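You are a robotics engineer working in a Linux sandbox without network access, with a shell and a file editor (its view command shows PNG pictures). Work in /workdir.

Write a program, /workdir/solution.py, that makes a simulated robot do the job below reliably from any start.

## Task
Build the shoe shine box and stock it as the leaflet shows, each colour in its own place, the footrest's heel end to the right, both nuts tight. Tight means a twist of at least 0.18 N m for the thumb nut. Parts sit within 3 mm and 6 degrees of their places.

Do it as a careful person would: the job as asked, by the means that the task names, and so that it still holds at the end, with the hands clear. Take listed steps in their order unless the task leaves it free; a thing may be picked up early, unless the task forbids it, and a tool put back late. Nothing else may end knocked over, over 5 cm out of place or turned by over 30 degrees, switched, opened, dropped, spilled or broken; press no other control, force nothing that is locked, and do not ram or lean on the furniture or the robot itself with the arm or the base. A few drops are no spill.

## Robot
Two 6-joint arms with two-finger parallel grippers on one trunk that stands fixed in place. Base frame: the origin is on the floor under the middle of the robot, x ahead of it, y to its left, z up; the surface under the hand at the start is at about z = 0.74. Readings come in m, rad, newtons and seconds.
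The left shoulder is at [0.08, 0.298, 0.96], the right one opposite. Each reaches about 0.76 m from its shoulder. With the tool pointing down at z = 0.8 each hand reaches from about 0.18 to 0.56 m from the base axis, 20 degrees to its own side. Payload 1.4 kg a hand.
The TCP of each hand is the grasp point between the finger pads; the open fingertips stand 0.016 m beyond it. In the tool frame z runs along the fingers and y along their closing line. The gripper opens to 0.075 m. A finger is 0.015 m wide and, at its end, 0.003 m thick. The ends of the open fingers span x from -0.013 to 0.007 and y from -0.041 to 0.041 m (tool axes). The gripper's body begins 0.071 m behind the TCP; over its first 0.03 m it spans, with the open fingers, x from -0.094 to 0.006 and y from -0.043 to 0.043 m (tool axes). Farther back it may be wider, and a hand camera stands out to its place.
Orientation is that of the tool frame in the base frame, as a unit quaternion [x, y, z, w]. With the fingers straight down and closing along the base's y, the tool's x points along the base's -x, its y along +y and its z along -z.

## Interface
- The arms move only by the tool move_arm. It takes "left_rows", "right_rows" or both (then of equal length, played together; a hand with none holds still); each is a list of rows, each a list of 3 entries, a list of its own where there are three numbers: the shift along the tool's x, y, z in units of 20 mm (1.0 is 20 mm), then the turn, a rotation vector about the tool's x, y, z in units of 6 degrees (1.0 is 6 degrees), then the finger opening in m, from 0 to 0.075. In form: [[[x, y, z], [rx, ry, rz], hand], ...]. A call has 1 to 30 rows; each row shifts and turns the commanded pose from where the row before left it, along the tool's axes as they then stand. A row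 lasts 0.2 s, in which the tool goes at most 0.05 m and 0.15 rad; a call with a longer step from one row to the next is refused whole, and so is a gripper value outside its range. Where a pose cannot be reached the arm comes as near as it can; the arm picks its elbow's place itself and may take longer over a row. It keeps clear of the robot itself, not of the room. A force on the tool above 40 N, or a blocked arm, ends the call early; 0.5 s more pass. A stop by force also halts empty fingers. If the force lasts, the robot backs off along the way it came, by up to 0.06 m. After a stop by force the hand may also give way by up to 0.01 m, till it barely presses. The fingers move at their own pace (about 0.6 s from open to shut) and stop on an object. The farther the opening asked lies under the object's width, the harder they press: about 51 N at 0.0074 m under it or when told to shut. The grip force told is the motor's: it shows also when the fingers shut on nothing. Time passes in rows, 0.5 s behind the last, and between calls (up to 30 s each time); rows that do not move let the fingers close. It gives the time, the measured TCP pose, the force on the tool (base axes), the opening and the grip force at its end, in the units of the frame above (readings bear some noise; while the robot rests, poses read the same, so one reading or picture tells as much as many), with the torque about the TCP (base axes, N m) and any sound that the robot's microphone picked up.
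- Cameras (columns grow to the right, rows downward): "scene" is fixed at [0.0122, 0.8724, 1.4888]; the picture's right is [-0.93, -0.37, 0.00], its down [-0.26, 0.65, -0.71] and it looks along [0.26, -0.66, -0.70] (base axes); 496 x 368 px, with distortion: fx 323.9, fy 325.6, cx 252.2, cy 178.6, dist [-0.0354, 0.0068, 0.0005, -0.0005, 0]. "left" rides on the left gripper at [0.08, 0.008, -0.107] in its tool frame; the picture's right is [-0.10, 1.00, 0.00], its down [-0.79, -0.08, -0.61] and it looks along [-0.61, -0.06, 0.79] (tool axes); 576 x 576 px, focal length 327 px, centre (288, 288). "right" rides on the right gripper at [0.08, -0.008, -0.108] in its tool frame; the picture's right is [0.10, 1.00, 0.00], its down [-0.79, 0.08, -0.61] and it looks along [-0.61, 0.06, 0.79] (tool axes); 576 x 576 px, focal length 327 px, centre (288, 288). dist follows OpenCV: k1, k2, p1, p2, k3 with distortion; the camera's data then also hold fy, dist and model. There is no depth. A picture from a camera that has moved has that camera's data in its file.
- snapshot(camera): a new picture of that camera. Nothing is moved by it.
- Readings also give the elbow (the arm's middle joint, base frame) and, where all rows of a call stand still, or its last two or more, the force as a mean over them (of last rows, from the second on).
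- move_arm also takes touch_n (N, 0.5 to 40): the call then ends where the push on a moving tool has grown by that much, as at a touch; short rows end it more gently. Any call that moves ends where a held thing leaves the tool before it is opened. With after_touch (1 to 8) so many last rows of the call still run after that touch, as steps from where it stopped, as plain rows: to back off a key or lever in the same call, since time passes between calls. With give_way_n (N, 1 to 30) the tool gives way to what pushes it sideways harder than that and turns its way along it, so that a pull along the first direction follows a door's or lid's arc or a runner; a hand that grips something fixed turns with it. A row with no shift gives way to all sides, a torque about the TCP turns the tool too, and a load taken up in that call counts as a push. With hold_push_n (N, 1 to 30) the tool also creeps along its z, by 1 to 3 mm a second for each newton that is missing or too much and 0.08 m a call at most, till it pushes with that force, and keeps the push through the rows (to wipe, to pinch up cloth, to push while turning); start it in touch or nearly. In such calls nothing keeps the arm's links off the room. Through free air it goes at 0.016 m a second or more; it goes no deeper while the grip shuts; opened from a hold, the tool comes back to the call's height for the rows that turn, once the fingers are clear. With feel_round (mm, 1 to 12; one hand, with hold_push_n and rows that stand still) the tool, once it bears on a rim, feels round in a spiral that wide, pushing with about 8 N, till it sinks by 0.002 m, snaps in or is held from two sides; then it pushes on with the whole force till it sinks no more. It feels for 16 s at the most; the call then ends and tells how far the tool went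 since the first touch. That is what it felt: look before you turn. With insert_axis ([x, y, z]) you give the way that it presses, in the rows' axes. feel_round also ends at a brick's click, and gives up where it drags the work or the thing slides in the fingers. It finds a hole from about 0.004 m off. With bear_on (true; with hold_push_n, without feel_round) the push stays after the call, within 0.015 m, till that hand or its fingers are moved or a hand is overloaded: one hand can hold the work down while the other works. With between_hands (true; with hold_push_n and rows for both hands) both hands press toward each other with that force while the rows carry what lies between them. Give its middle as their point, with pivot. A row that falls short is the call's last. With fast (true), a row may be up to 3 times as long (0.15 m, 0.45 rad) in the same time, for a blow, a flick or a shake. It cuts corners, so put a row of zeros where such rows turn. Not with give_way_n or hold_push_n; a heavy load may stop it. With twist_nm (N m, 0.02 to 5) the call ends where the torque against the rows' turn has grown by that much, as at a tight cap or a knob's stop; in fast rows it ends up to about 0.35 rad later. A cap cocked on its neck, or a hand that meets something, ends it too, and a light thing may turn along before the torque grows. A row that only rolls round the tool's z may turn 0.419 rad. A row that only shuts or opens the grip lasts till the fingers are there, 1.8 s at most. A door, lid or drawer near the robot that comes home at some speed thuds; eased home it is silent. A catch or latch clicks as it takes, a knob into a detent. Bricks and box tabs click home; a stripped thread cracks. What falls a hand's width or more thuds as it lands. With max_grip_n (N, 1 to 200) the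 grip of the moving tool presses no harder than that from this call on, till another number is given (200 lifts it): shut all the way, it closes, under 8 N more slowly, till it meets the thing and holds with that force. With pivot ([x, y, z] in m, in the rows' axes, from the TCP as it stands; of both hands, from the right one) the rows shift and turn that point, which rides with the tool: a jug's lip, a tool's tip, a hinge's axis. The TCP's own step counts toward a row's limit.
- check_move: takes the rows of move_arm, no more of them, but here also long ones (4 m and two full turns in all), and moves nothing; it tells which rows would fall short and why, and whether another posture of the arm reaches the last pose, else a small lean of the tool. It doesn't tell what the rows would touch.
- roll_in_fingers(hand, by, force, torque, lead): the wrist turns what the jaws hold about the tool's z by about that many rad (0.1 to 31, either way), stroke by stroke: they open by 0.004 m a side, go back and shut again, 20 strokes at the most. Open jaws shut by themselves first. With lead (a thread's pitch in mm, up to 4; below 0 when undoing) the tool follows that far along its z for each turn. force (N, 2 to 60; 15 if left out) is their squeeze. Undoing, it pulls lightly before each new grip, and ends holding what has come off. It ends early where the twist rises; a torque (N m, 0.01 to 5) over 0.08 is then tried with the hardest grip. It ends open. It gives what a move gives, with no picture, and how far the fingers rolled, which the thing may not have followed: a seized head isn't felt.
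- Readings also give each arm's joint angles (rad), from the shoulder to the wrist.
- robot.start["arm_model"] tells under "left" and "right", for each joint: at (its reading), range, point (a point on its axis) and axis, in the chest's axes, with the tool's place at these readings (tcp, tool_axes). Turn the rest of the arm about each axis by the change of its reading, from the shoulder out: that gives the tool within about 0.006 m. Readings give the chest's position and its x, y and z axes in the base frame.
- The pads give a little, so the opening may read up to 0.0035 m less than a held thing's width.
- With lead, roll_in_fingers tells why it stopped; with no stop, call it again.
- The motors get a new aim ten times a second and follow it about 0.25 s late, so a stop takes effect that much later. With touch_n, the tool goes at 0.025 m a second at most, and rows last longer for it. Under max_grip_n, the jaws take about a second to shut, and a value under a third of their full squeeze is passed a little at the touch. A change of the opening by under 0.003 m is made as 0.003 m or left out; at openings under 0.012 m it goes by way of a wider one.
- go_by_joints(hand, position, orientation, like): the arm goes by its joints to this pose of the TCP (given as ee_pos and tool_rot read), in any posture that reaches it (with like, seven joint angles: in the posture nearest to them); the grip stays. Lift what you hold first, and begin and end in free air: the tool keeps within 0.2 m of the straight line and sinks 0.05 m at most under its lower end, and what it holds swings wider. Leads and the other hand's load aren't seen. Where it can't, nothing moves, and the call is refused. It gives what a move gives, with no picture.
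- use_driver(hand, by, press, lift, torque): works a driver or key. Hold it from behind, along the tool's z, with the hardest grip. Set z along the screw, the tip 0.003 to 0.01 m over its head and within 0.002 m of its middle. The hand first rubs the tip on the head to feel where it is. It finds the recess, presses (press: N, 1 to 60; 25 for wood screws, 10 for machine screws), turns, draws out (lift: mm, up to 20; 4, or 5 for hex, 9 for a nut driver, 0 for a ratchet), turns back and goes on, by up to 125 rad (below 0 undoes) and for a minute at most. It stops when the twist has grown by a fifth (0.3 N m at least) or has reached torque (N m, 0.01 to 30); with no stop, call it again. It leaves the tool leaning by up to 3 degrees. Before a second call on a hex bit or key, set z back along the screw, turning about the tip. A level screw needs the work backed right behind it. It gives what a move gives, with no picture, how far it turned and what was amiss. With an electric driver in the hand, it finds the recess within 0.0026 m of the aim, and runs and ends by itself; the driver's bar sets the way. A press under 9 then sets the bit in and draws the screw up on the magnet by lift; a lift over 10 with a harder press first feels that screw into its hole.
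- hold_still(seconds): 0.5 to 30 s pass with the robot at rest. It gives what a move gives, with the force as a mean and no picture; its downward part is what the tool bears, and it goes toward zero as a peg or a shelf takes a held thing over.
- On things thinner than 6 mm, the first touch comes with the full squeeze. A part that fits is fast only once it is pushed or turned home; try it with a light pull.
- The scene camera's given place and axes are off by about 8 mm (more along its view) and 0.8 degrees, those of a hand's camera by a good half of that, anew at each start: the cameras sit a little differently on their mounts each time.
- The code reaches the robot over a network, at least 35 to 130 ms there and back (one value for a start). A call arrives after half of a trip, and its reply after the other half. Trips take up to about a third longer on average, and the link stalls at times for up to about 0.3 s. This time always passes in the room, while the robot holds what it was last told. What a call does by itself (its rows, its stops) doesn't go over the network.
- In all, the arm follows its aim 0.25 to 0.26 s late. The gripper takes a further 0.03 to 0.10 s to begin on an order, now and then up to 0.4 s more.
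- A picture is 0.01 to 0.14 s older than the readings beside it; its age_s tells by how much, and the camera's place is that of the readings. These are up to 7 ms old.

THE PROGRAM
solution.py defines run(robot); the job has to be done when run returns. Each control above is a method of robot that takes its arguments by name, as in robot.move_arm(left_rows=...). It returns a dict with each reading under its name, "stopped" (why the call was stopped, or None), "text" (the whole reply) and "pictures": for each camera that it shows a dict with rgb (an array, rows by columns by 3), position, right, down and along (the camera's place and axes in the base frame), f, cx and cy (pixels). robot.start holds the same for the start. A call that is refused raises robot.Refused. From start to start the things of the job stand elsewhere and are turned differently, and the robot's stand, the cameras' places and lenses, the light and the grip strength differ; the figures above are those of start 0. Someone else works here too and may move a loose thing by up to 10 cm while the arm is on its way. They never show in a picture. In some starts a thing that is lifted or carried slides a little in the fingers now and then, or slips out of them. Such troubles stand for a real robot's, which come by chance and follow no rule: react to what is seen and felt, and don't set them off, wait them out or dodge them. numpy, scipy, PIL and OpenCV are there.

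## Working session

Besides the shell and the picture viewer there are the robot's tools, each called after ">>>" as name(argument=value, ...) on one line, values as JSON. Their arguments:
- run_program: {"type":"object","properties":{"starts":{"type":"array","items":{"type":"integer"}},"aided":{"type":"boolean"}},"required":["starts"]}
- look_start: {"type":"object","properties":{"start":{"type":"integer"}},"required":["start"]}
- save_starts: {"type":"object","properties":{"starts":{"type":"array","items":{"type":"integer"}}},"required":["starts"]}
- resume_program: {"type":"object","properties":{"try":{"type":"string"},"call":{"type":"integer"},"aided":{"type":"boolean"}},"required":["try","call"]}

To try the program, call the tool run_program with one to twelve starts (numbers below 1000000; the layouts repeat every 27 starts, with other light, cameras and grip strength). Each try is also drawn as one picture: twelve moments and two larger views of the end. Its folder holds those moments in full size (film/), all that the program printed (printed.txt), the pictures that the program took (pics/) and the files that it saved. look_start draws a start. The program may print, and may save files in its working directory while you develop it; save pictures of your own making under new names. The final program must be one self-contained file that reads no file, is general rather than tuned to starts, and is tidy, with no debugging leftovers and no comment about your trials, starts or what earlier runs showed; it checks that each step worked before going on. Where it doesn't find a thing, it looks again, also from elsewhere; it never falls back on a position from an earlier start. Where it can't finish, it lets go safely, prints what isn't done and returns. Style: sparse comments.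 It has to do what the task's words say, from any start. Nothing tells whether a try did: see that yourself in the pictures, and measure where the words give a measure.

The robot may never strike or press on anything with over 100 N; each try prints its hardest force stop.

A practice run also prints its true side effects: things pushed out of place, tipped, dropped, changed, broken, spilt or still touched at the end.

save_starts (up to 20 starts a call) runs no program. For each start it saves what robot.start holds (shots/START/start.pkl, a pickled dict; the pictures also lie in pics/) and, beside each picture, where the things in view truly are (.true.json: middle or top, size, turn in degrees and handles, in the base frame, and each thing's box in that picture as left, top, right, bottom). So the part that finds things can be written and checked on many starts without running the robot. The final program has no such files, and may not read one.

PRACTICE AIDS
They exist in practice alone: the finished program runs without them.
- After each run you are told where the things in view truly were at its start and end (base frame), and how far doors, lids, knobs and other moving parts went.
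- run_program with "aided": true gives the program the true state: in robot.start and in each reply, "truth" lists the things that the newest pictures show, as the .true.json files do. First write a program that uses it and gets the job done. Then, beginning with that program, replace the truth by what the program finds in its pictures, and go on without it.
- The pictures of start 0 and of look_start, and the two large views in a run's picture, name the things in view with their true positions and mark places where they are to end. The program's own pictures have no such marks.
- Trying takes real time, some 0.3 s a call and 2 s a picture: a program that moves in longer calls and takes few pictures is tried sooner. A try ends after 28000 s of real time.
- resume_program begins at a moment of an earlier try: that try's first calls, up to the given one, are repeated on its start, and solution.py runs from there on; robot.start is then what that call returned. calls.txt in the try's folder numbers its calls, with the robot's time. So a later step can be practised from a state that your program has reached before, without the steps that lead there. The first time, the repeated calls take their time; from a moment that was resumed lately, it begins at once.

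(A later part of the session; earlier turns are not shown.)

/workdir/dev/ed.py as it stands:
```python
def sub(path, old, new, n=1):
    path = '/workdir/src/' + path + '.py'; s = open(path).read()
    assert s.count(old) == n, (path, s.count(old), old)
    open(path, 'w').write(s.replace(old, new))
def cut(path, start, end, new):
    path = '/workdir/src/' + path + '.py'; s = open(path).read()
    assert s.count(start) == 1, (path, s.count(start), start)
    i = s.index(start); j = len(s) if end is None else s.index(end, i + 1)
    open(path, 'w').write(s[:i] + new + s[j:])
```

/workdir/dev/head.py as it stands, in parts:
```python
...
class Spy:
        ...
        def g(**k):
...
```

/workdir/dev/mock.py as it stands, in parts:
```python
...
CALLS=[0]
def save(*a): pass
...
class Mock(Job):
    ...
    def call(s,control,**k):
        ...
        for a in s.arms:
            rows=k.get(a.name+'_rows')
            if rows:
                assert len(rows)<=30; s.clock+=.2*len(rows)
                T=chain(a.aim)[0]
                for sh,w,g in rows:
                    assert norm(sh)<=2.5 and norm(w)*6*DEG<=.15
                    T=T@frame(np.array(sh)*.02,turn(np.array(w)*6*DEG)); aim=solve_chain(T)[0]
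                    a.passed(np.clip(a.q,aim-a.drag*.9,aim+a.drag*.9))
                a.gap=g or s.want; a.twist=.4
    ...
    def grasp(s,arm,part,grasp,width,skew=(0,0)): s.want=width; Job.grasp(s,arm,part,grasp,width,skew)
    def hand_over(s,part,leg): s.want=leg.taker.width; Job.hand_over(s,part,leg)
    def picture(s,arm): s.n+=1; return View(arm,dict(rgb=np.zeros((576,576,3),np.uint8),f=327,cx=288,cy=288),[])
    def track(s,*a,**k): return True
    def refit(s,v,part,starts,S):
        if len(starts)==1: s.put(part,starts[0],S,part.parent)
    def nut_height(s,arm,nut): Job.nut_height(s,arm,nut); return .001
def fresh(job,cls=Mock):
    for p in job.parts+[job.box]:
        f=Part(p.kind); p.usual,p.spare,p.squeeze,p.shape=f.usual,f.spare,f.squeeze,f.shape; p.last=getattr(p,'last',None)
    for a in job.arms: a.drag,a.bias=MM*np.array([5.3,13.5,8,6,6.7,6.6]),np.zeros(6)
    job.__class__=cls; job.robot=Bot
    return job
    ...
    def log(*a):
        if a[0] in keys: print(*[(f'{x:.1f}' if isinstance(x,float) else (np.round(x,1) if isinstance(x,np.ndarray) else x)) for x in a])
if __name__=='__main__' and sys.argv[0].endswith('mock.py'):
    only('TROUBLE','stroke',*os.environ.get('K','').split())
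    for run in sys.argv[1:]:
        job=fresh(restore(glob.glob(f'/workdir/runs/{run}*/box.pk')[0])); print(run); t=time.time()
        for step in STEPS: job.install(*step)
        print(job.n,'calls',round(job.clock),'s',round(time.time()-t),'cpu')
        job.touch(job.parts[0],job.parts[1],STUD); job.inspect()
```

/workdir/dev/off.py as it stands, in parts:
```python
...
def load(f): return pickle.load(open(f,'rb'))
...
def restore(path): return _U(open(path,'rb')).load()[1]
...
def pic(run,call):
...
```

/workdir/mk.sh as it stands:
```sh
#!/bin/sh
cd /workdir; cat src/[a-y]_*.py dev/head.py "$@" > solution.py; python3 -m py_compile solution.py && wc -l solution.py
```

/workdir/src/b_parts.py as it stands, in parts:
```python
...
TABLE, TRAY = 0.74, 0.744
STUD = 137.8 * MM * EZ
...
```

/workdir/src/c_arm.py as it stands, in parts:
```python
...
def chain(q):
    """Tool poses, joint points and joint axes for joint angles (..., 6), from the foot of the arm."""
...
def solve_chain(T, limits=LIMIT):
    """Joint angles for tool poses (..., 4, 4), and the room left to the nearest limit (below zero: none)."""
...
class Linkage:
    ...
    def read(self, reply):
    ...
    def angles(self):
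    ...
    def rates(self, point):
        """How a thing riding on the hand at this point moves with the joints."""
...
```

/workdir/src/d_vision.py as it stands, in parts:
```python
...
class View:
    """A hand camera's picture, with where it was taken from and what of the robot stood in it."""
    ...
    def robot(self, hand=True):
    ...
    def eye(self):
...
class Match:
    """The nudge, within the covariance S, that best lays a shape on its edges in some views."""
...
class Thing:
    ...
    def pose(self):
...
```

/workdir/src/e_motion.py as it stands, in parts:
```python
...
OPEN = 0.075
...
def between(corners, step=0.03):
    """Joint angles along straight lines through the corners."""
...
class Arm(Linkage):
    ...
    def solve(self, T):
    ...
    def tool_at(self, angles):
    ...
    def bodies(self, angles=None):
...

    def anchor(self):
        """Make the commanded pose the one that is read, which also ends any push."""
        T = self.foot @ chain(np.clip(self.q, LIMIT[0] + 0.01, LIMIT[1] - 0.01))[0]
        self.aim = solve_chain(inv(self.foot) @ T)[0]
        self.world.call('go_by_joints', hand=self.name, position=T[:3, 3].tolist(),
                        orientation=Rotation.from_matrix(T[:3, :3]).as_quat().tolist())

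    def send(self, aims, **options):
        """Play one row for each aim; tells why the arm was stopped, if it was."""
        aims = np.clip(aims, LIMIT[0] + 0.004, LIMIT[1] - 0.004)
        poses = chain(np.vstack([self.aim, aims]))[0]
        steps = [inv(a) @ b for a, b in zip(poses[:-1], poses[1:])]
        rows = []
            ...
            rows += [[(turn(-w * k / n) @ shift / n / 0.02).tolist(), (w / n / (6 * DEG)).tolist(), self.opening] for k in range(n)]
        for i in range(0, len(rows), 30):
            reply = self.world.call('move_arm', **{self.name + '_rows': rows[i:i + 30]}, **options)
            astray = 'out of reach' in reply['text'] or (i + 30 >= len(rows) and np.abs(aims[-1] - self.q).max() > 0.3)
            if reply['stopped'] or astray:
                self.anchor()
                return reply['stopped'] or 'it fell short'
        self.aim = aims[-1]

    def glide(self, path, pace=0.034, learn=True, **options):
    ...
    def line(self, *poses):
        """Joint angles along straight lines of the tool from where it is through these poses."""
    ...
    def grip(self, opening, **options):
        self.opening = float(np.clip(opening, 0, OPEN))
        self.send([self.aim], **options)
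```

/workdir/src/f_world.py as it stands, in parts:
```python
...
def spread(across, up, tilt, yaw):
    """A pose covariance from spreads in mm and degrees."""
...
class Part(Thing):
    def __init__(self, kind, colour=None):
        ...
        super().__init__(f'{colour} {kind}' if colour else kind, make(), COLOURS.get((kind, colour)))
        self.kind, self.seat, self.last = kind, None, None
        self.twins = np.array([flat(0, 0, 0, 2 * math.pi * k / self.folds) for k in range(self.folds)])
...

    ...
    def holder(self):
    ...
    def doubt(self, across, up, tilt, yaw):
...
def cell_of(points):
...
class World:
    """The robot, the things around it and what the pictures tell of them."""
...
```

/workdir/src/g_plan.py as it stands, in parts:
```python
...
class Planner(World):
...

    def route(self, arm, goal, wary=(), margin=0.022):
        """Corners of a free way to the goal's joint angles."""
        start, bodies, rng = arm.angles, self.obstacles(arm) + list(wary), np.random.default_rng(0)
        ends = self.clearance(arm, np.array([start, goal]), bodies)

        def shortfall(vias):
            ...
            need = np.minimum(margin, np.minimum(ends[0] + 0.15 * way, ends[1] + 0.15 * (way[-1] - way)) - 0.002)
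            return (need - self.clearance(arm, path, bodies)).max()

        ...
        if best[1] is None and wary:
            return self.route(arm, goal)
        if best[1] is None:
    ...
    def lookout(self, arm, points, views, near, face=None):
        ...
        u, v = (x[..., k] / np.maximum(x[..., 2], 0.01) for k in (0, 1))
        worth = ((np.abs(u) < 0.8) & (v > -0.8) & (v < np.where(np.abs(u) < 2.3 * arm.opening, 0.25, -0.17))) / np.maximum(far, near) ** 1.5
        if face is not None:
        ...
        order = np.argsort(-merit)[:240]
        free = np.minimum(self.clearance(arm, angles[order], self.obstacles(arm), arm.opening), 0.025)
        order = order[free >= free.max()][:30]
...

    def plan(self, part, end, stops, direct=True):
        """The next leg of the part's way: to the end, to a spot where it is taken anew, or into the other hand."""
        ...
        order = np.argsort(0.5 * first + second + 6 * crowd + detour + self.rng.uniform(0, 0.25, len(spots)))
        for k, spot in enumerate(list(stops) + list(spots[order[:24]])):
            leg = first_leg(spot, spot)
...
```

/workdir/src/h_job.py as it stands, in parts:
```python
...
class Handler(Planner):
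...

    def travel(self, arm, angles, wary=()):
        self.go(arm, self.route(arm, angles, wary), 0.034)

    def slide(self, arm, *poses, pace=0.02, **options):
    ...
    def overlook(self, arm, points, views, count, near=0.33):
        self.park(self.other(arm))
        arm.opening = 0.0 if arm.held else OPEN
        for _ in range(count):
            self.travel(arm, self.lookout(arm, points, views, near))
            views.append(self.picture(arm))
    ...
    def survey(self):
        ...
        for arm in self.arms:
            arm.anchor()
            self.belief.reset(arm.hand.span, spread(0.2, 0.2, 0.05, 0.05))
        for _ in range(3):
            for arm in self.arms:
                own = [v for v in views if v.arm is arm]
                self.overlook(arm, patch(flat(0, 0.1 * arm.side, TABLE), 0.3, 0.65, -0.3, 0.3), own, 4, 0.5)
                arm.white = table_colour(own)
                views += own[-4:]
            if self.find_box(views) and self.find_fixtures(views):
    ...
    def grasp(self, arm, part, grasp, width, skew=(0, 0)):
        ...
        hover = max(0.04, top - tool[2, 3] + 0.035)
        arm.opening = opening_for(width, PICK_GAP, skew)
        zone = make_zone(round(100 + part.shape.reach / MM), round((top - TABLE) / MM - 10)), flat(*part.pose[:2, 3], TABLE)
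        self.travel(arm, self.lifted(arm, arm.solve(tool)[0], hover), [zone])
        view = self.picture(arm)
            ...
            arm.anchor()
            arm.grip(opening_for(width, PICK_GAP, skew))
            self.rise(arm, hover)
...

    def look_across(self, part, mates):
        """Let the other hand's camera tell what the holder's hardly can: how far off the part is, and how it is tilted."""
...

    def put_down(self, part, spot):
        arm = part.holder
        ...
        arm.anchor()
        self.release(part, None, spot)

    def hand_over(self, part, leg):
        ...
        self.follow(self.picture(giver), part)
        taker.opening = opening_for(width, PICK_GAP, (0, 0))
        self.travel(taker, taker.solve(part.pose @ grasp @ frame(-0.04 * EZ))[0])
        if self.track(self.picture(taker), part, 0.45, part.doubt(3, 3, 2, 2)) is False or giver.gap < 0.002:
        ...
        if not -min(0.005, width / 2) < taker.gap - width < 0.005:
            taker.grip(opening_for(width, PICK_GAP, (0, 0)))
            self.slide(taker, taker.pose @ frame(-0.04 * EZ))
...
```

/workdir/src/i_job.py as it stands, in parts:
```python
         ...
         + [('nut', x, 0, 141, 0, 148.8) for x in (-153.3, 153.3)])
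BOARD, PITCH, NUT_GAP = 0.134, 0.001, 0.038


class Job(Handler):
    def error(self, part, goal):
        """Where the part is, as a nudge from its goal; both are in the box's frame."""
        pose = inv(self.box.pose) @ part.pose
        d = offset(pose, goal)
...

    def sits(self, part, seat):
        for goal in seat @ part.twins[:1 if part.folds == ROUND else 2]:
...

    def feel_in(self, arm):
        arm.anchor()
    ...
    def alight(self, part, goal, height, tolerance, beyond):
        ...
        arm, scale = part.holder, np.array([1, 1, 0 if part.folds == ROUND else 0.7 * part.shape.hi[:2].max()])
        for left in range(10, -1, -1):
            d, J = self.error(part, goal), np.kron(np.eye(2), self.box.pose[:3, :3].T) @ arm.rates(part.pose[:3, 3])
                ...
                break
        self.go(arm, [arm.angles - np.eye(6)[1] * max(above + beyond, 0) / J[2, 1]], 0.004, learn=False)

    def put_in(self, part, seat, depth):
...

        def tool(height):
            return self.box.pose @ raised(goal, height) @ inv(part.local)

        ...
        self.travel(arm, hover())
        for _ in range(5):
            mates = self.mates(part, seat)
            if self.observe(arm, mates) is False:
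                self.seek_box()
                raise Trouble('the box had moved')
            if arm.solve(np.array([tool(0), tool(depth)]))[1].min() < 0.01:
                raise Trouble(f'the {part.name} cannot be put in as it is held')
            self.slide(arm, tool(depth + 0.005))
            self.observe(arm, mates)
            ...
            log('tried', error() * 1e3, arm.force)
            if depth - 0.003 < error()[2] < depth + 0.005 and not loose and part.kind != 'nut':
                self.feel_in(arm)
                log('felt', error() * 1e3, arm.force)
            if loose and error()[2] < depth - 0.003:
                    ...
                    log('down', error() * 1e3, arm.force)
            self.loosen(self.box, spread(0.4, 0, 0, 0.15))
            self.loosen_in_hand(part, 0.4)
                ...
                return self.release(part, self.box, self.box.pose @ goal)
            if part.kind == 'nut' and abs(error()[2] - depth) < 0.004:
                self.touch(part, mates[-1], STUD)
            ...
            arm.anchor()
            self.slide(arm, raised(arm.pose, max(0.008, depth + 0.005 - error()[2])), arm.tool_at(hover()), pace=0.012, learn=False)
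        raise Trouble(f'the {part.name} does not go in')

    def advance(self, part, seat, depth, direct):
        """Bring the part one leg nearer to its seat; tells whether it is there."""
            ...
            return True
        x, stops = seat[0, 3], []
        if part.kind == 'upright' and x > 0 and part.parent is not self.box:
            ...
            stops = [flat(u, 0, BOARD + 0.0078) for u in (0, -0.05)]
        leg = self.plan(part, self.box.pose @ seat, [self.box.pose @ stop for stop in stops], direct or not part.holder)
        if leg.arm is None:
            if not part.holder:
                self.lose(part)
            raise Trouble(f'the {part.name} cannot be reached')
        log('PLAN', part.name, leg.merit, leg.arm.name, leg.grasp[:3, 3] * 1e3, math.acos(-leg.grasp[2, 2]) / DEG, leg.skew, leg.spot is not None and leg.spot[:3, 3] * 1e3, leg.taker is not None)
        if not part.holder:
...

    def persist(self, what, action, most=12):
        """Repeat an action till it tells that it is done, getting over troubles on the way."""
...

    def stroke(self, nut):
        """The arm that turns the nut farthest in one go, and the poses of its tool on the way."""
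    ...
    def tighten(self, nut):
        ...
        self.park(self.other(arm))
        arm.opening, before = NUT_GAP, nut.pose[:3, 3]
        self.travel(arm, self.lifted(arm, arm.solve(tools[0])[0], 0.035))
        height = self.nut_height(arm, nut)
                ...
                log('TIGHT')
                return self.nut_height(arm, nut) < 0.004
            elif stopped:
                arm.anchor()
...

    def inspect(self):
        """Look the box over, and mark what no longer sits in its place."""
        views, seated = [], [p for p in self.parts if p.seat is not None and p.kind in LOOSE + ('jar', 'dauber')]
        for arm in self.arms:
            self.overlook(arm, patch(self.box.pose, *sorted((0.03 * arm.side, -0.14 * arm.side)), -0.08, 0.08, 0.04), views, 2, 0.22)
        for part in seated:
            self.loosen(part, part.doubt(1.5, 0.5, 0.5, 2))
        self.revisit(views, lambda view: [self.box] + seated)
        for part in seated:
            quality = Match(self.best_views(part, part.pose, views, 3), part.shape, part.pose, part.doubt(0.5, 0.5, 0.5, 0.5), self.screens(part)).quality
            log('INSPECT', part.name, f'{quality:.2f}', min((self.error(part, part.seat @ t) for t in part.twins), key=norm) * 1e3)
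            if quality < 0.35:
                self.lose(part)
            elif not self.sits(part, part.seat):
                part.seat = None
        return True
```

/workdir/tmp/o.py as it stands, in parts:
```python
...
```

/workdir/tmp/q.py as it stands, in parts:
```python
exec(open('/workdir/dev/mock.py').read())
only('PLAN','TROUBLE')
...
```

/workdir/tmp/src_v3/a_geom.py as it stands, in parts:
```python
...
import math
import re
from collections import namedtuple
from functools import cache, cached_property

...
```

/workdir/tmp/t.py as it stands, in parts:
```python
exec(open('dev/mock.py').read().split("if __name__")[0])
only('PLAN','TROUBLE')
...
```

```bash
cd /workdir; export OMP_NUM_THREADS=1 OPENBLAS_NUM_THREADS=1; cat > tmp/e.py <<'E'
exec(open('dev/ed.py').read())
sub('a_geom',"import re\n","")
sub('a_geom',"from functools","from contextlib import suppress\nfrom functools")
cut('e_motion',"    def anchor(self","        aims = np.clip(",'''    def anchor(self):
        """Make the commanded pose the one that is read, which also ends any push."""
        aim = np.clip(self.q, LIMIT[0] + 0.01, LIMIT[1] - 0.01)
        T = self.foot @ chain(aim)[0]
        with suppress(self.world.robot.Refused):
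            self.world.call('go_by_joints', hand=self.name, position=T[:3, 3].tolist(),
                            orientation=Rotation.from_matrix(T[:3, :3]).as_quat().tolist())
            self.aim = aim

    def send(self, aims, opening=None, **options):
        """Play one row for each aim, changing the opening on the way; tells why the arm was stopped, if it was."""
''')
sub('e_motion',"""        for i in range(0, len(rows), 30):
""","""        if opening is not None:
            self.opening = float(np.clip(opening, 0, OPEN))
            for row in rows[len(rows) // 3:]:
                row[2] = self.opening
        for i in range(0, len(rows), 30):
""")
sub('e_motion',"""                self.anchor()
                return reply""","""                self.aim = self.q
                self.anchor()
                return reply""")
sub('e_motion',"""        self.opening = float(np.clip(opening, 0, OPEN))
        self.send([self.aim], **options)""","""        self.send([self.aim], opening, **options)""")
sub('g_plan',"def route(self, arm, goal, wary=(), margin=0.022):","def route(self, arm, goal, gap, wary=(), margin=0.022):")
sub('g_plan',"np.array([start, goal]), bodies)","np.array([start, goal]), bodies, gap)")
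sub('g_plan',"self.clearance(arm, path, bodies)","self.clearance(arm, path, bodies, gap)")
sub('g_plan',"return self.route(arm, goal)","return self.route(arm, goal, gap)")
sub('g_plan',"2.3 * arm.opening","0.17 * (not arm.held)")
sub('g_plan',"self.obstacles(arm), arm.opening), 0.025)","self.obstacles(arm), OPEN), 0.025)")
sub('h_job',"""    def travel(self, arm, angles, wary=()):
        self.go(arm, self.route(arm, angles, wary), 0.034)
""","""    def travel(self, arm, angles, opening=None, wary=()):
        self.go(arm, self.route(arm, angles, max(arm.gap, opening or 0), wary), 0.034, opening=opening)
""")
sub('h_job',"        arm.opening = 0.0 if arm.held else OPEN\n","")
sub('h_job',"self.lookout(arm, points, views, near))","self.lookout(arm, points, views, near), None if arm.held else OPEN)")
sub('h_job',"        arm.opening = opening_for(width, PICK_GAP, skew)\n","        opening = opening_for(width, PICK_GAP, skew)\n")
sub('h_job',"hover), [zone])","hover), opening, [zone])")
sub('h_job',"            arm.grip(opening_for(width, PICK_GAP, skew))","            arm.grip(opening)")
sub('h_job',"""        taker.opening = opening_for(width, PICK_GAP, (0, 0))
        self.travel(taker, taker.solve(part.pose @ grasp @ frame(-0.04 * EZ))[0])""","""        self.travel(taker, taker.solve(part.pose @ grasp @ frame(-0.04 * EZ))[0], width + PICK_GAP)""")
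sub('h_job',"taker.grip(opening_for(width, PICK_GAP, (0, 0)))","taker.grip(width + PICK_GAP)")
sub('i_job',"""        arm.opening, before = NUT_GAP, nut.pose[:3, 3]
        self.travel(arm, self.lifted(arm, arm.solve(tools[0])[0], 0.035))""","""        before = nut.pose[:3, 3]
        self.travel(arm, self.lifted(arm, arm.solve(tools[0])[0], 0.035), NUT_GAP)""")
cut('h_job',"    def look_across(","    def put_down(",'''    def side_view(self, arm, part, face):
        self.travel(arm, self.lookout(arm, apply(part.pose, part.shape.skin[:30]), [], 0.16, face), OPEN)
        return self.picture(arm)

    def look_across(self, part, mates):
        """Let the other hand's camera tell what the holder's hardly can: how far off the part is, and how it is tilted."""
        view = self.side_view(self.other(part.holder), part, part.holder.pose[:3, 1])
        if self.track(view, self.box, 0.45):
            for thing in mates:
                self.track(view, thing)
            self.follow(view, part)
        self.park(view.arm)

    def see_landed(self, view, part, landings):
        """See whether the part stayed where it was let go, or sank to one of the landings."""
        for thing in [self.box] + self.trays:
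            self.track(view, thing)
        self.refit(view, part, landings, part.doubt(1, 1, 1, 1))
        if self.track(view, part, 0.5, part.doubt(3, 3, 2, 3)) is False:
            self.lose(part)

    def release(self, part, base, landings):
        arm, drop = part.holder, landings[0][2, 3] - part.pose[2, 3]
        down = abs(drop) < 0.0045
        self.put(part, raised(part.pose, drop * down), part.doubt(1.5, 0.6 if down else 1.5, 1.5, 1.5), base)
        arm.held, bodies, width = None, self.obstacles(arm, part), arm.gap
        gaps = [g for g in (0.02, 0.014, 0.01) if self.clearance(arm, arm.angles[None], bodies, min(width + g, OPEN))[0] > 0.0012]
        arm.grip(width + (gaps + [FREE_GAP])[0])
        self.rise(arm, max(0.035, apply(part.pose, part.shape.skin)[:, 2].max() - arm.pose[2, 3] + 0.03))
        self.see_landed(self.picture(arm), part, landings)
        if part.kind in DIVIDERS and part.parent is self.box:
            self.loosen(part, spread(0.3, 1, 0.5, 0))
            self.see_landed(self.side_view(arm, part, part.pose[:3, 1]), part, landings)

''')
sub('h_job',"self.release(part, None, spot)","self.release(part, None, [spot])")
cut('i_job',"    def sits(self","    def feel_in(",'''    def sits(self, part, seat, play=0.0023):
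        across, tilt = (play, 4) if part.kind in LOOSE else (0.005, 5)
        up = 0.01 if part.kind == 'nut' else 0.0026 if part.kind in DIVIDERS else 0.005
        errors = [np.abs(self.error(part, goal)) for goal in seat @ part.twins[:2]]
        return any(norm(d[:2]) < across and d[2] < up and d[3:].max() < tilt * DEG for d in errors)

    def wriggle(self, arm, tool):
        """Circle wider and wider round the pose, bearing lightly on the rim."""
        ring = [shifted(tool, (0.0015 + 0.00016 * a) * turn(EZ * a)[:, 0]) for a in np.linspace(0, 8 * math.pi, 49)]
        self.slide(arm, *ring, tool, pace=0.0044, learn=False)

''')
cut('i_job',"        for left in range(10, -1, -1):","        self.go(arm, [arm.angles - np.eye(6)[1]",'''        lift, low, before = 0.005, 0.0015, np.zeros(3)
        for left in range(10, -1, -1):
            d, J = self.error(part, goal), np.kron(np.eye(2), self.box.pose[:3, :3].T) @ arm.rates(part.pose[:3, 3])
            above, fall = d[2] - height, J[:, 1] / J[2, 1]
            miss, A = (d - fall * above)[[0, 1, 5]] * scale, (J - np.outer(fall, J[2]))[[0, 1, 5], 3:] * scale[:, None]
            step = -np.linalg.solve(A.T @ A + 1e-4 * np.eye(3), A.T @ miss)
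            step *= np.abs(step) * np.linalg.norm(A, axis=0) > tolerance * (1.5 - 0.07 * left)
            log('  inch', miss * 1e3, above * 1e3, step * 1e3)
            stuck = norm(before) > 0.0015 and norm(miss - before) < 0.3 * norm(before)
            low, before = min(above + 0.002, 0.006) if stuck else low, np.zeros(3)
            if left and (norm(miss) > 0.005 or not low < above < low + 0.0085):
                lift = np.clip(lift + 0.5 * (low + 0.0035 - above), 0.003, 0.014)
                self.slide(arm, self.box.pose @ raised(goal, height + lift) @ inv(part.local), learn=False)
            elif left and step.any():
                before = miss
                self.go(arm, [arm.angles + np.r_[0, 0, 0, np.clip(step, -0.015, 0.015)]], 0.02, learn=False)
            else:
                break
''')
sub('i_job',"""        for _ in range(5):
            mates""","""        for attempt in range(5):
            mates""")
sub('i_job',"""            self.observe(arm, mates)
            if part.kind == 'nut':
""","""            self.observe(arm, mates)
            if attempt or part.kind in DIVIDERS:
                log('own', error() * 1e3)
                self.look_across(part, mates)
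            if part.kind == 'nut':
""")
sub('i_job',"""            if depth - 0.003 < error()[2] < depth + 0.005 and not loose and part.kind != 'nut':
                self.feel_in(arm)
""","""            if not loose and (on_rim() or part.kind in DIVIDERS + ('footrest',)):
                self.wriggle(arm, tool(depth - 0.007))
                log('wriggled', error() * 1e3, arm.force)
            if on_rim() and part.kind in ('jar', 'dauber', 'upright', 'footrest'):
                self.feel_in(arm)
""")
sub('i_job',"""        def tool(height):
""","""        def on_rim():
            return depth - 0.003 < error()[2] < depth + 0.005

        def tool(height):
""")
cut('i_job',"            self.loosen(self.box, spread(0.4","            if part.kind == 'nut' and abs(",'''            arm.anchor()
            self.loosen(self.box, spread(0.4, 0, 0, 0.15))
            self.loosen_in_hand(part, 1 if part.kind in DIVIDERS else 0.4)
            self.observe(arm, mates, strained=True)
            log('seen', error() * 1e3)
            if error()[2] < (0.004 if loose else max(0.004, 0.4 * depth)) and norm(error()[:2]) < 0.004:
                return self.release(part, self.box, self.box.pose @ goal @ landings(part, depth))
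''')
sub('i_job',"""            arm.anchor()
            self.slide(arm, raised(arm.pose, max(0.008""","""            self.slide(arm, raised(arm.pose, max(0.008""")
sub('i_job',"""

class Job(Handler):
""",'''

def landings(part, depth):
    """How a part may come to rest over its seat: in it, or if it is a divider, with either end left on the rim."""
    lean = depth / 2 / part.shape.hi[0]
    return np.array([np.eye(4)] + [frame(depth / 2 * EZ, turn(EY * lean * k)) for k in (1, -1) if part.kind in DIVIDERS])


class Job(Handler):
''')
cut('i_job',"    def advance(self","        x, stops = seat",'''    def next_leg(self, part, end, stops, direct):
        """The plan's next leg, with smaller margins if there is no other."""
        for self.daring in (False, True):
            leg = self.plan(part, end, stops, direct)
            self.daring = False
            if leg.arm:
                log('PLAN', part.name, leg.merit, leg.arm.name, leg.grasp[:3, 3] * 1e3, leg.width * 1e3, math.acos(-leg.grasp[2, 2]) / DEG, leg.skew, leg.spot is not None and leg.spot[:3, 3] * 1e3, leg.taker is not None)
                return leg
            log('PLAN none')
        if not part.holder:
            self.lose(part)
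        raise Trouble(f'the {part.name} cannot be reached')

    def set_aside(self, part):
        """Bring the part one leg nearer to a roomy spot; tells whether it is there."""
        if part.local is None:
            self.seek(part)
        spots = self.roomy_spots(part)
        leg = self.next_leg(part, spots[0], spots, False)
        if not part.holder:
            self.pick(part, leg)
        if leg.taker:
            return self.hand_over(part, leg)
        self.put_down(part, leg.spot @ leg.twin)
        return part.local is not None

    def advance(self, part, seat, depth, direct):
        """Bring the part one leg nearer to its seat; tells whether it is there."""
        if part.local is None:
            self.seek(part)
        if not part.holder:
            if self.sits(part, seat):
                self.put(part, part.pose, part.doubt(0.7, 0.7, 0.7, 0.7), self.box)
                part.seat = seat
                return True
            if norm(offset(self.box.pose, self.berth) * (1, 1, 0, 0, 0, 0.2)) > 0.03:
                return self.persist('moving the box', lambda _: self.move_box())
            if blocker := self.blocker(part, self.box.pose @ seat):
                return self.persist(f'setting the {blocker.name} aside', lambda _: self.set_aside(blocker))
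''')
cut('i_job',"        leg = self.plan(part, self.box.pose @ seat","        if not part.holder:\n            self.pick(part, leg)\n        if leg.taker:\n            self.hand_over","""        leg = self.next_leg(part, self.box.pose @ seat, [self.box.pose @ stop for stop in stops], direct or not part.holder)
""")
cut('i_job',"    def persist(","    def stroke(",'''    def persist(self, what, action, most=16):
        """Repeat an action till it tells that it is done, getting over troubles on the way."""
        troubles = 0
        for _ in range(most):
            try:
                if action(troubles):
                    return
            except (Trouble, ValueError, self.robot.Refused):
                log('TROUBLE', what, excuse())
                troubles += 1
                self.regain()
        raise Lost(f'{what} failed again and again')

    def open_steps(self, count=len(STEPS)):
        steps = [(name, flat(x * MM, y * MM, z * MM, yaw * DEG), (rim - z) * MM) for name, x, y, z, yaw, rim in STEPS[:count]]
        return [step for step in steps if not any(np.array_equal(p.seat, step[1]) and (p.kind != 'nut' or p.tight) for p in self.parts)]

    def install(self, name, seat, depth):
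        end = apply(self.box.pose, seat[:3, 3])
        part = min((p for p in self.parts if p.name == name and p.seat is None), key=lambda p: 9 if p.local is None else norm(p.pose[:3, 3] - end))
        self.persist(f'fitting the {name}', lambda troubles: self.advance(part, seat, depth, troubles % 3 < 2) and (name != 'nut' or self.tighten(part)))
        save(f's{CALLS[0]}', self)

''')
sub('i_job',"""                return self.nut_height(arm, nut) < 0.004
""","""                nut.tight = self.nut_height(arm, nut) < 0.004
                return nut.tight
""")
sub('f_world',"self.kind, self.seat, self.last = kind, None, None","self.kind, self.seat, self.last, self.tight = kind, None, None, False")
cut('i_job',"    def inspect(",None,'''    def inspect(self):
        """Look the stock over, and mark what no longer sits in its place."""
        views, seated = [], [p for p in self.parts if p.seat is not None and p.kind in STOCK]
        for arm in self.arms:
            self.overlook(arm, patch(self.box.pose, *sorted((0.03 * arm.side, -0.14 * arm.side)), -0.08, 0.08, 0.04), views, 2, 0.22)
        if not self.track(views[-1], self.box, 0.45):
            return self.seek_box()
        for part in seated:
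            self.loosen(part, part.doubt(1.5, 0.5, 0.5, 2))
        self.revisit(views, lambda view: [self.box] + seated)
        for part in seated:
            match = Match(self.best_views(part, part.pose, views, 3), part.shape, part.pose, part.doubt(0.5, 0.5, 0.5, 0.5), self.screens(part))
            log('INSPECT', part.name, f'{match.quality:.2f} n {match.count:.0f}', min((self.error(part, part.seat @ t) for t in part.twins), key=norm) * 1e3)
            if match.quality < 0.35 and match.count > 30:
                self.lose(part)
            elif not self.sits(part, part.seat, 0.0026):
                part.seat = None
        return True

    def complete(self, count):
        """Do what is open of the first steps; tells whether a look afterwards finds them all done."""
        while steps := self.open_steps(count):
            self.install(*steps[0])
        return self.inspect() and not self.open_steps(count)

    def work(self):
        self.persist('looking round', lambda _: self.survey())
        self.persist('moving the box', lambda _: self.move_box())
        save('box', self)
        self.persist('stocking the box', lambda _: self.complete(STOCKED), 5)
        self.persist('fitting the footrest', lambda _: self.complete(len(STEPS)), 5)

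    def let_go(self, arm):
        """Lower what the hand holds till it touches something, and open the fingers."""
        path, gap = arm.line(raised(arm.pose, TABLE - arm.pose[2, 3])), arm.gap
        free = np.cumprod(self.clearance(arm, path, self.obstacles(arm)) > 0).sum()
        arm.glide(path[:free + 1], 0.012)
        arm.grip(gap + PICK_GAP)
        self.lose(arm.held)
        arm.glide(arm.line(arm.tool_at(self.lifted(arm, arm.angles, 0.06))), 0.015)

    def wind_up(self):
        """Put down what is still held, and take both hands clear."""
        for part in [arm.held for arm in self.arms if arm.held]:
            with suppress(Lost):
                self.persist('putting down', lambda _: not part.holder or self.set_aside(part), 4)
        for arm in self.arms:
            if arm.held:
                self.let_go(arm)
            with suppress(Lost):
                self.persist('drawing back', lambda _: self.park(arm) or True, 4)
''')
sub('i_job',"BOARD, PITCH, NUT_GAP =","STOCKED = 15\nBOARD, PITCH, NUT_GAP =")
E
python3 tmp/e.py; cat > src/z_run.py <<'E'


def run(robot):
    job = Job(robot)
    try:
        job.work()
    except Lost as reason:
        print(f'Stopped: {reason}.')
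    job.wind_up()
    left = [name for name, _, _ in job.open_steps()]
    print('Not done: ' + ', '.join(left) + '.' if left else 'The box is built and stocked, and both nuts are tight.')
E
cat >> dev/head.py <<'E'
import re, traceback
def excuse():
    e = sys.exc_info()[1]
    return str(e) if isinstance(e, Trouble) else traceback.format_exc()
STATES = open('states.pk', 'wb')
_picture = World.picture
def _pictured(s, arm, *a, **k):
    v = _picture(s, arm, *a, **k)
    all_ = s.arms + s.things
    pickle.dump((CALLS[0], arm.name, [(x.q, x.slack, x.errors.copy(), x.gap, x.opening) for x in s.arms],
                 [(t.name, t.colour, t.local, None if t.parent is None else all_.index(t.parent), getattr(t, 'seat', None)) for t in s.things], s.belief.P), STATES); STATES.flush()
    return v
World.picture = _pictured
E
cat > dev/full.py <<'E'
_run = run
def run(robot):
    _run(Spy(robot)); print(CALLS[0], 'calls', f'{time.time() - T0:.0f}s')
E
sed -i 's/\[a-y\]/[a-z]/' mk.sh
cat >> dev/off.py <<'E'
import traceback
def excuse():
    e=sys.exc_info()[1]
    return str(e) if isinstance(e,Trouble) else traceback.format_exc()
def at(run,call):
    """The job as it stood at a snapshot, with that view."""
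    d=sorted(glob.glob('/workdir/runs/'+run+'*'))[-1]; job=restore(d+'/box.pk'); f=open(d+'/states.pk','rb')
    while True:
        c,name,arms,things,P=pickle.load(f)
        if c>=call: break
    job.belief.P=P; all_=job.arms+job.things
    for a,r in zip(job.arms,arms): a.q,a.slack,a.errors,a.gap,a.opening=r; a.held=None; a.aim=a.q
    for t,(n,col,loc,par,seat) in zip(job.things,things):
        t.name,t.colour,t.local,t.parent,t.seat=n,col,loc,None if par is None else all_[par],seat
        if par is not None and par<2: all_[par].held=t
        if isinstance(t,Part): g=Part(t.kind); t.usual,t.spare,t.shape=g.usual,g.spare,g.shape
    arm=job.left if name=='left' else job.right
    return job,View(arm,pic(run,c),[(s,T,-6*MM) for s,T in job.other(arm).bodies()])
E
python3 - <<'E'
s=open('dev/mock.py').read()
s=s.replace("""                T=chain(a.aim)[0]
""","""                T=chain(a.cmd)[0]
""").replace("aim=solve_chain(T)[0]\n","a.cmd=aim=solve_chain(T)[0]\n").replace("""            rows=k.get(""","""            if k.get('hand')==a.name: a.cmd=a.q
            rows=k.get(""").replace("def picture(s,arm):","def picture(s,arm,*a):").replace("if len(starts)==1:","if len(starts)<4:").replace("p.last=getattr","p.tight=False; p.last=getattr").replace("job.__class__=cls;","job.berth=job.box.pose; job.left.cmd=job.left.aim; job.right.cmd=job.right.aim; job.__class__=cls;").replace("for step in STEPS: job.install(*step)","for step in job.open_steps(): job.install(*step)").replace("job.touch(job.parts[0],job.parts[1],STUD); job.inspect()","job.wind_up()")
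open('dev/mock.py','w').write(s)
E
K="PLAN" python3 dev/mock.py 020_start3 2>&1 | tail -28 | cut -c1-100; python3 dev/mock.py 018_start25 020_start14 020_start18 2>&1 | tail -22
```

```text
020_start3
PLAN long divider 2.1 left [-1.   0.  22.9] 5.0 7.0 (0, 0) False False
PLAN short divider 1.8 left [12.1  0.  30.5] 5.0 21.0 (0, 0) False False
PLAN upright 2.1 left [ 0.  0. 88.] 50.0 0.0 (0, 0) [420. 480. 740.] False
PLAN short divider 1.8 left [12.1  0.  30.5] 5.0 21.0 (5, 0) False False
PLAN black brush 2.1 right [-1.   0.  50.4] 48.0 7.0 (0, 0) False False
PLAN brown brush 2.1 right [ 0.   0.  50.5] 48.0 0.0 (0, 0) False False
PLAN natural brush 2.1 right [ 0.   0.  50.5] 48.0 0.0 (0, 0) False False
PLAN blue carton 1.9 right [ 1.9 -0.  49.8] 48.0 14.0 (0, 0) False False
PLAN flask 2.0 right [ 1.9 -0.  49.8] 48.0 14.0 (0, 0) False False
PLAN green carton 2.0 right [ 1.  -0.  49.9] 48.0 7.0 (0, 0) False False
PLAN black jar 2.2 right [ 0.  0. 40.] 40.0 0.0 (0, 0) False False
PLAN brown jar 2.2 right [ 0.  0. 40.] 40.0 0.0 (0, 0) False False
PLAN oxblood jar 2.2 right [ 0.  0. 40.] 40.0 0.0 (0, 0) False False
PLAN neutral jar 2.2 right [ 0.  0. 40.] 40.0 0.0 (0, 0) False False
PLAN black dauber 2.2 right [ 0.  0. 70.] 24.0 0.0 (0, 0) False False
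PLAN natural dauber 2.2 right [ 0.  0. 70.] 24.0 0.0 (0, 0) False False
PLAN upright 1.4 left [ 0.   5.4 85.9] 16.0 42.0 (0, 0) False False
PLAN upright 2.1 left [ 0.  0. 88.] 16.0 0.0 (0, 0) False False
PLAN footrest 1.9 left [-1.9  0.  14.8] 50.0 14.0 (0, 0) False False
PLAN nut 1.9 left [ 0.  0. 19.] 25.0 0.0 (0, 0) False False
stroke left 19 0.0
PLAN nut 1.2 left [-4.4 -1.2 17.6] 25.0 35.0 (0, 0) False False
stroke right 19 0.0
461 calls 785 s 10 cpu
018_start25
stroke left 19 4.0
stroke right 19 0.0
489 calls 822 s 14 cpu
020_start14
stroke left 19 0.0
stroke right 19 0.0
476 calls 806 s 9 cpu
020_start18
stroke left 19 0.0
stroke right 19 0.0
448 calls 762 s 10 cpu
```

```bash
cd /workdir; export OMP_NUM_THREADS=1 OPENBLAS_NUM_THREADS=1; cat > dev/lie.py <<'E'
exec(open('/workdir/dev/mock.py').read().split("if __name__")[0])
EV=[]
def log(*a):
    if a[0]=='PLAN': EV.append(f"{a[1][:5]}:{a[3][0]}{'H' if a[-1] else 'S' if a[-2] is not False else 'E'}{a[5]:.0f}")
    if a[0]=='PLAN none': EV.append('none')
    if a[0]=='TROUBLE': EV.append('T:'+a[2][-28:])
rng=np.random.default_rng(int(sys.argv[1]))
for run in sys.argv[3:]:
  for i in eval(sys.argv[2]):
    job=fresh(restore(glob.glob(f'/workdir/runs/{run}*/box.pk')[0])); steps=job.open_steps()
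    def nxt(name,seat): return min((p for p in job.parts if p.name==name and p.seat is None),key=lambda p:norm(p.pose[:3,3]-apply(job.box.pose,seat[:3,3])))
    for name,seat,depth in steps[:i]:
        p=nxt(name,seat); p.seat=seat; p.tight=True; job.put(p,job.box.pose@seat,spread(.5,.5,.5,.5),job.box)
    p=nxt(*steps[i][:2]); c=apply(p.pose,p.shape.middle); top=job.relief(p); best=None
    for _ in range(25):
        ax=EY if p.kind=='upright' else EX
        R=turn(EZ*(yaw_of(p.pose)+rng.normal()*(.3 if p.folds!=ROUND else 3)))@turn(ax*rng.choice([-1,1])*math.pi/(1 if p.kind in('nut','footrest') else 2))
        T=frame(c+np.r_[rng.normal(size=2)*.03,0],R)@frame(-p.shape.middle); pts=apply(T,p.shape.skin); T=raised(T,(top[cell_of(pts)]-pts[:,2]).max())
        h=apply(T,p.shape.middle)[2]
        if best is None or h<best[0]-.002: best=h,T
    job.put(p,best[1],spread(1,1,1,1)); EV.clear(); t=time.time()
    try: job.install(*steps[i]); r='ok'
    except Lost as e: r='LOST'
    except Exception as e: r='LOST '+type(e).__name__
    print(run[4:],p.name,(apply(best[1],p.shape.middle)*1e3).round(),r,f'{time.time()-t:.0f}s',' '.join(EV)[:150],flush=True)
E
(python3 dev/lie.py 1 "[0,1,2,3,6,7,9,13,15,16,17,18]" 020_start3 020_start14 > tmp/l1.txt 2>&1 &  python3 dev/lie.py 2 "[0,1,2,4,8,7,11,14,15,16,17,19]" 020_start18 018_start25 > tmp/l2.txt 2>&1; wait); cat tmp/l1.txt tmp/l2.txt
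```

```text
start3 long divider [506. 426. 743.] ok 1s long :lH30 long :rE5
start3 short divider [452. 397. 755.] ok 1s uprig:lS50 short:lE5
start3 short divider [623. 329. 759.] ok 2s short:lH30 short:rE5
start3 black brush [ 398. -410.  767.] ok 1s black:rH48 black:lE48
start3 blue carton [ 522. -414.  768.] ok 4s blue :rH64 blue :lE48
start3 flask [ 504. -481.  766.] ok 1s flask:rH64 flask:lE48
start3 black jar [ 312. -432.  763.] ok 6s black:rH40 black:lE40
start3 black dauber [ 184. -470.  752.] ok 4s black:rS24 black:rE24
start3 upright [515. 340. 764.] ok 0s uprig:lE16
start3 upright [637. 316. 768.] ok 0s uprig:lE50
start3 footrest [464. 182. 761.] ok 2s footr:lH50 footr:rE50
start3 nut [399. 244. 750.] ok 4s none nut:lH25 nut:rE25
start14 long divider [509. 426. 754.] ok 1s long :lH30 long :rE5
start14 short divider [517. 423. 754.] ok 0s short:lE5
start14 short divider [644. 429. 754.] ok 1s short:lH30 short:rE5
start14 black brush [ 536. -413.  766.] ok 1s black:rH48 black:lE48
start14 blue carton [ 601. -411.  767.] ok 1s blue :rH64 blue :lE48
start14 flask [ 634. -490.  766.] ok 1s flask:rH64 flask:lE48
start14 black jar [ 440. -437.  763.] ok 4s black:rH40 black:lE40
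start14 black dauber [ 341. -499.  752.] ok 1s black:rE24
start14 upright [581. 367. 764.] ok 1s uprig:lS16 uprig:rE16
start14 upright [703. 368. 764.] ok 2s none uprig:lH50 uprig:rE16
start14 footrest [509. 229. 761.] ok 1s footr:lH50 footr:rE50
start14 nut [499. 311. 749.] ok 1s nut:lE25
start18 long divider [454. 466. 755.] ok 3s long :lH30 long :rE5
start18 short divider [504. 415. 755.] ok 0s short:lE5
start18 short divider [385. 433. 755.] ok 1s short:lH30 short:rE5
start18 brown brush [ 435. -468.  767.] ok 1s brown:rH48 brown:lE48
start18 green carton [ 648. -312.  764.] ok 2s green:rH64 green:lE48
start18 flask [ 547. -429.  767.] ok 1s flask:rH64 flask:lE48
start18 oxblood jar [ 360. -490.  764.] ok 1s oxblo:rE40
start18 natural dauber [ 250. -279.  752.] ok 3s natur:rH12 natur:lE24
start18 upright [504. 322. 768.] ok 1s uprig:lS50 uprig:rE16
start18 upright [648. 382. 760.] ok 2s uprig:lH50 uprig:rE16
start18 footrest [402. 277. 762.] ok 1s footr:lH50 footr:rE50
start18 nut [342. 314. 750.] ok 3s none nut:lH25 nut:rE25
start25 long divider [575. 328. 743.] ok 1s long :lH30 long :rE5
start25 short divider [545. 278. 755.] ok 0s short:lE5
start25 short divider [608. 224. 760.] ok 2s short:lH30 short:rE5
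start25 brown brush [ 404. -549.  765.] ok 1s brown:rH48 brown:lE48
start25 green carton [ 669. -535.  764.] LOST 11s green:rH64 none none T:een carton cannot be reached none none T:een carton cannot be reached none none T:een carton cannot be reached none none T:een 
start25 flask [ 501. -578.  765.] ok 1s flask:rH64 flask:lE48
start25 oxblood jar [ 316. -628.  760.] ok 5s oxblo:rS40 oxblo:rE40
start25 natural dauber [ 304. -400.  754.] ok 4s natur:rS24 natur:rE24
start25 upright [620. 179. 775.] ok 1s uprig:lS16 uprig:rE16
start25 upright [613. 163. 778.] ok 1s uprig:lS50 uprig:lE16
start25 footrest [522. 121. 762.] ok 1s footr:lH50 footr:rE50
start25 nut [354. 247. 746.] ok 2s none nut:lH25 nut:rE25
```

```bash
cd /workdir; export OMP_NUM_THREADS=1 OPENBLAS_NUM_THREADS=1; cat > tmp/e.py <<'E'
exec(open('dev/ed.py').read())
sub('g_plan',"""    def plan(self, part""",'''    def lying_spots(self, part):
        """Roomy spots with the part on one of its sides."""
        rests = [frame(R=turn(axis * k * math.pi / 2)) @ frame(-part.shape.middle) for axis in (EX, EY) for k in (1, -1)]
        return [spot @ raised(rest, -apply(rest, part.shape.skin)[:, 2].min()) for spot in self.roomy_spots(part)[:10] for rest in rests]

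    def plan(self, part''')
sub('g_plan',"""        for k, spot in enumerate(list(stops) + list(spots[order[:24]])):""","""        lying = self.lying_spots(part) if holder and self.daring else []
        for k, spot in enumerate([*stops, *spots[order[:24]], *lying]):""")
E
python3 tmp/e.py; python3 dev/lie.py 2 "[8,8,8]" 018_start25; cat > dev/drop.py <<'E'
_run = run
def run(robot):
    key = round(robot.start['left_ee_pos'][0] * 500), round(robot.start['right_ee_pos'][1] * 500)
    mode = min(MODES, key=lambda k: abs(k[0] - key[0]) + abs(k[1] - key[1]))
    drops, skip = MODES[mode] if abs(mode[0] - key[0]) + abs(mode[1] - key[1]) < 2 else ([], [])
    print('drops', drops)
    global STEPS, STOCKED
    STEPS = [s for i, s in enumerate(STEPS) if i not in skip]; STOCKED -= sum(i < 15 for i in skip)
    pick, install = Job.pick, Job.install
    def dropping(self, part, leg):
        pick(self, part, leg)
        if drops and drops[0][0] == part.name and not hasattr(part, 'dropped'):
            part.dropped = True; arm = leg.arm; f = drops.pop(0)[1]
            if f:
                goal = self.lifted(arm, arm.solve(self.end @ leg.twin @ inv(part.local))[0], 0.06)
                path = between([arm.angles, *self.route(arm, goal, arm.gap)])
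                self.go(arm, path[1:int(len(path) * f)], 0.034)
            log('DROP', part.name, part.pose[:3, 3] * 1e3)
            arm.grip(arm.gap + 0.006); arm.grip(0); arm.gap = min(arm.gap, 0.001)
            raise Trouble('dropped')
    def going(self, name, seat, depth):
        self.end = self.box.pose @ seat
        try: install(self, name, seat, depth)
        except Lost as e:
            log('FAIL', e); print('FAIL', e); save(f'fail{CALLS[0]}', self)
            if name in ('upright', 'footrest', 'nut', 'long divider'): raise
            self.wind_up(); global STOCKED
            STEPS.remove([s for s in STEPS if s[0] == name and abs(s[1] * MM - seat[0, 3]) < 1e-6][0]); STOCKED -= 1
    Job.pick, Job.install = dropping, going
    _run(Spy(robot)); print(CALLS[0], 'calls', f'{time.time() - T0:.0f}s')
E
cat > dev/modes.py <<'E'
import pickle,sys
M={}
for s,v in eval(sys.argv[1]).items():
    st=pickle.load(open(f'/workdir/shots/{s}/start.pkl','rb')); M[round(st['left_ee_pos'][0]*500),round(st['right_ee_pos'][1]*500)]=v
open('/workdir/tmp/o.py','w').write(f'MODES = {M}\n'); print(M.keys())
E
python3 dev/modes.py "{1:([('long divider',0),('short divider',0),('upright',0),('upright',.5),('footrest',0),('nut',0),('nut',.6)],list(range(3,15))), 2:([('black brush',0),('blue carton',.4),('flask',0),('black jar',0),('oxblood jar',.5),('black dauber',0),('natural dauber',.7)],list(range(15,20)))}"; ./mk.sh dev/drop.py tmp/o.py
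```

```text
start25 green carton [ 645. -596.  764.] LOST 14s none none T:een carton cannot be reached
start25 green carton [ 632. -480.  764.] LOST 16s green:rH64 none none T:een carton cannot be reached none none T:een carton cannot be reached none none T:een carton cannot be reached none none T:een 
start25 green carton [ 661. -561.  764.] LOST 14s none none T:een carton cannot be reached
dict_keys([(146, -219), (160, -214)])
2619 solution.py
/workdir/src/d_vision.py:110: RuntimeWarning: overflow encountered in multiply
  return np.minimum(np.array(maps) * 4, 255).astype(np.uint8)
```

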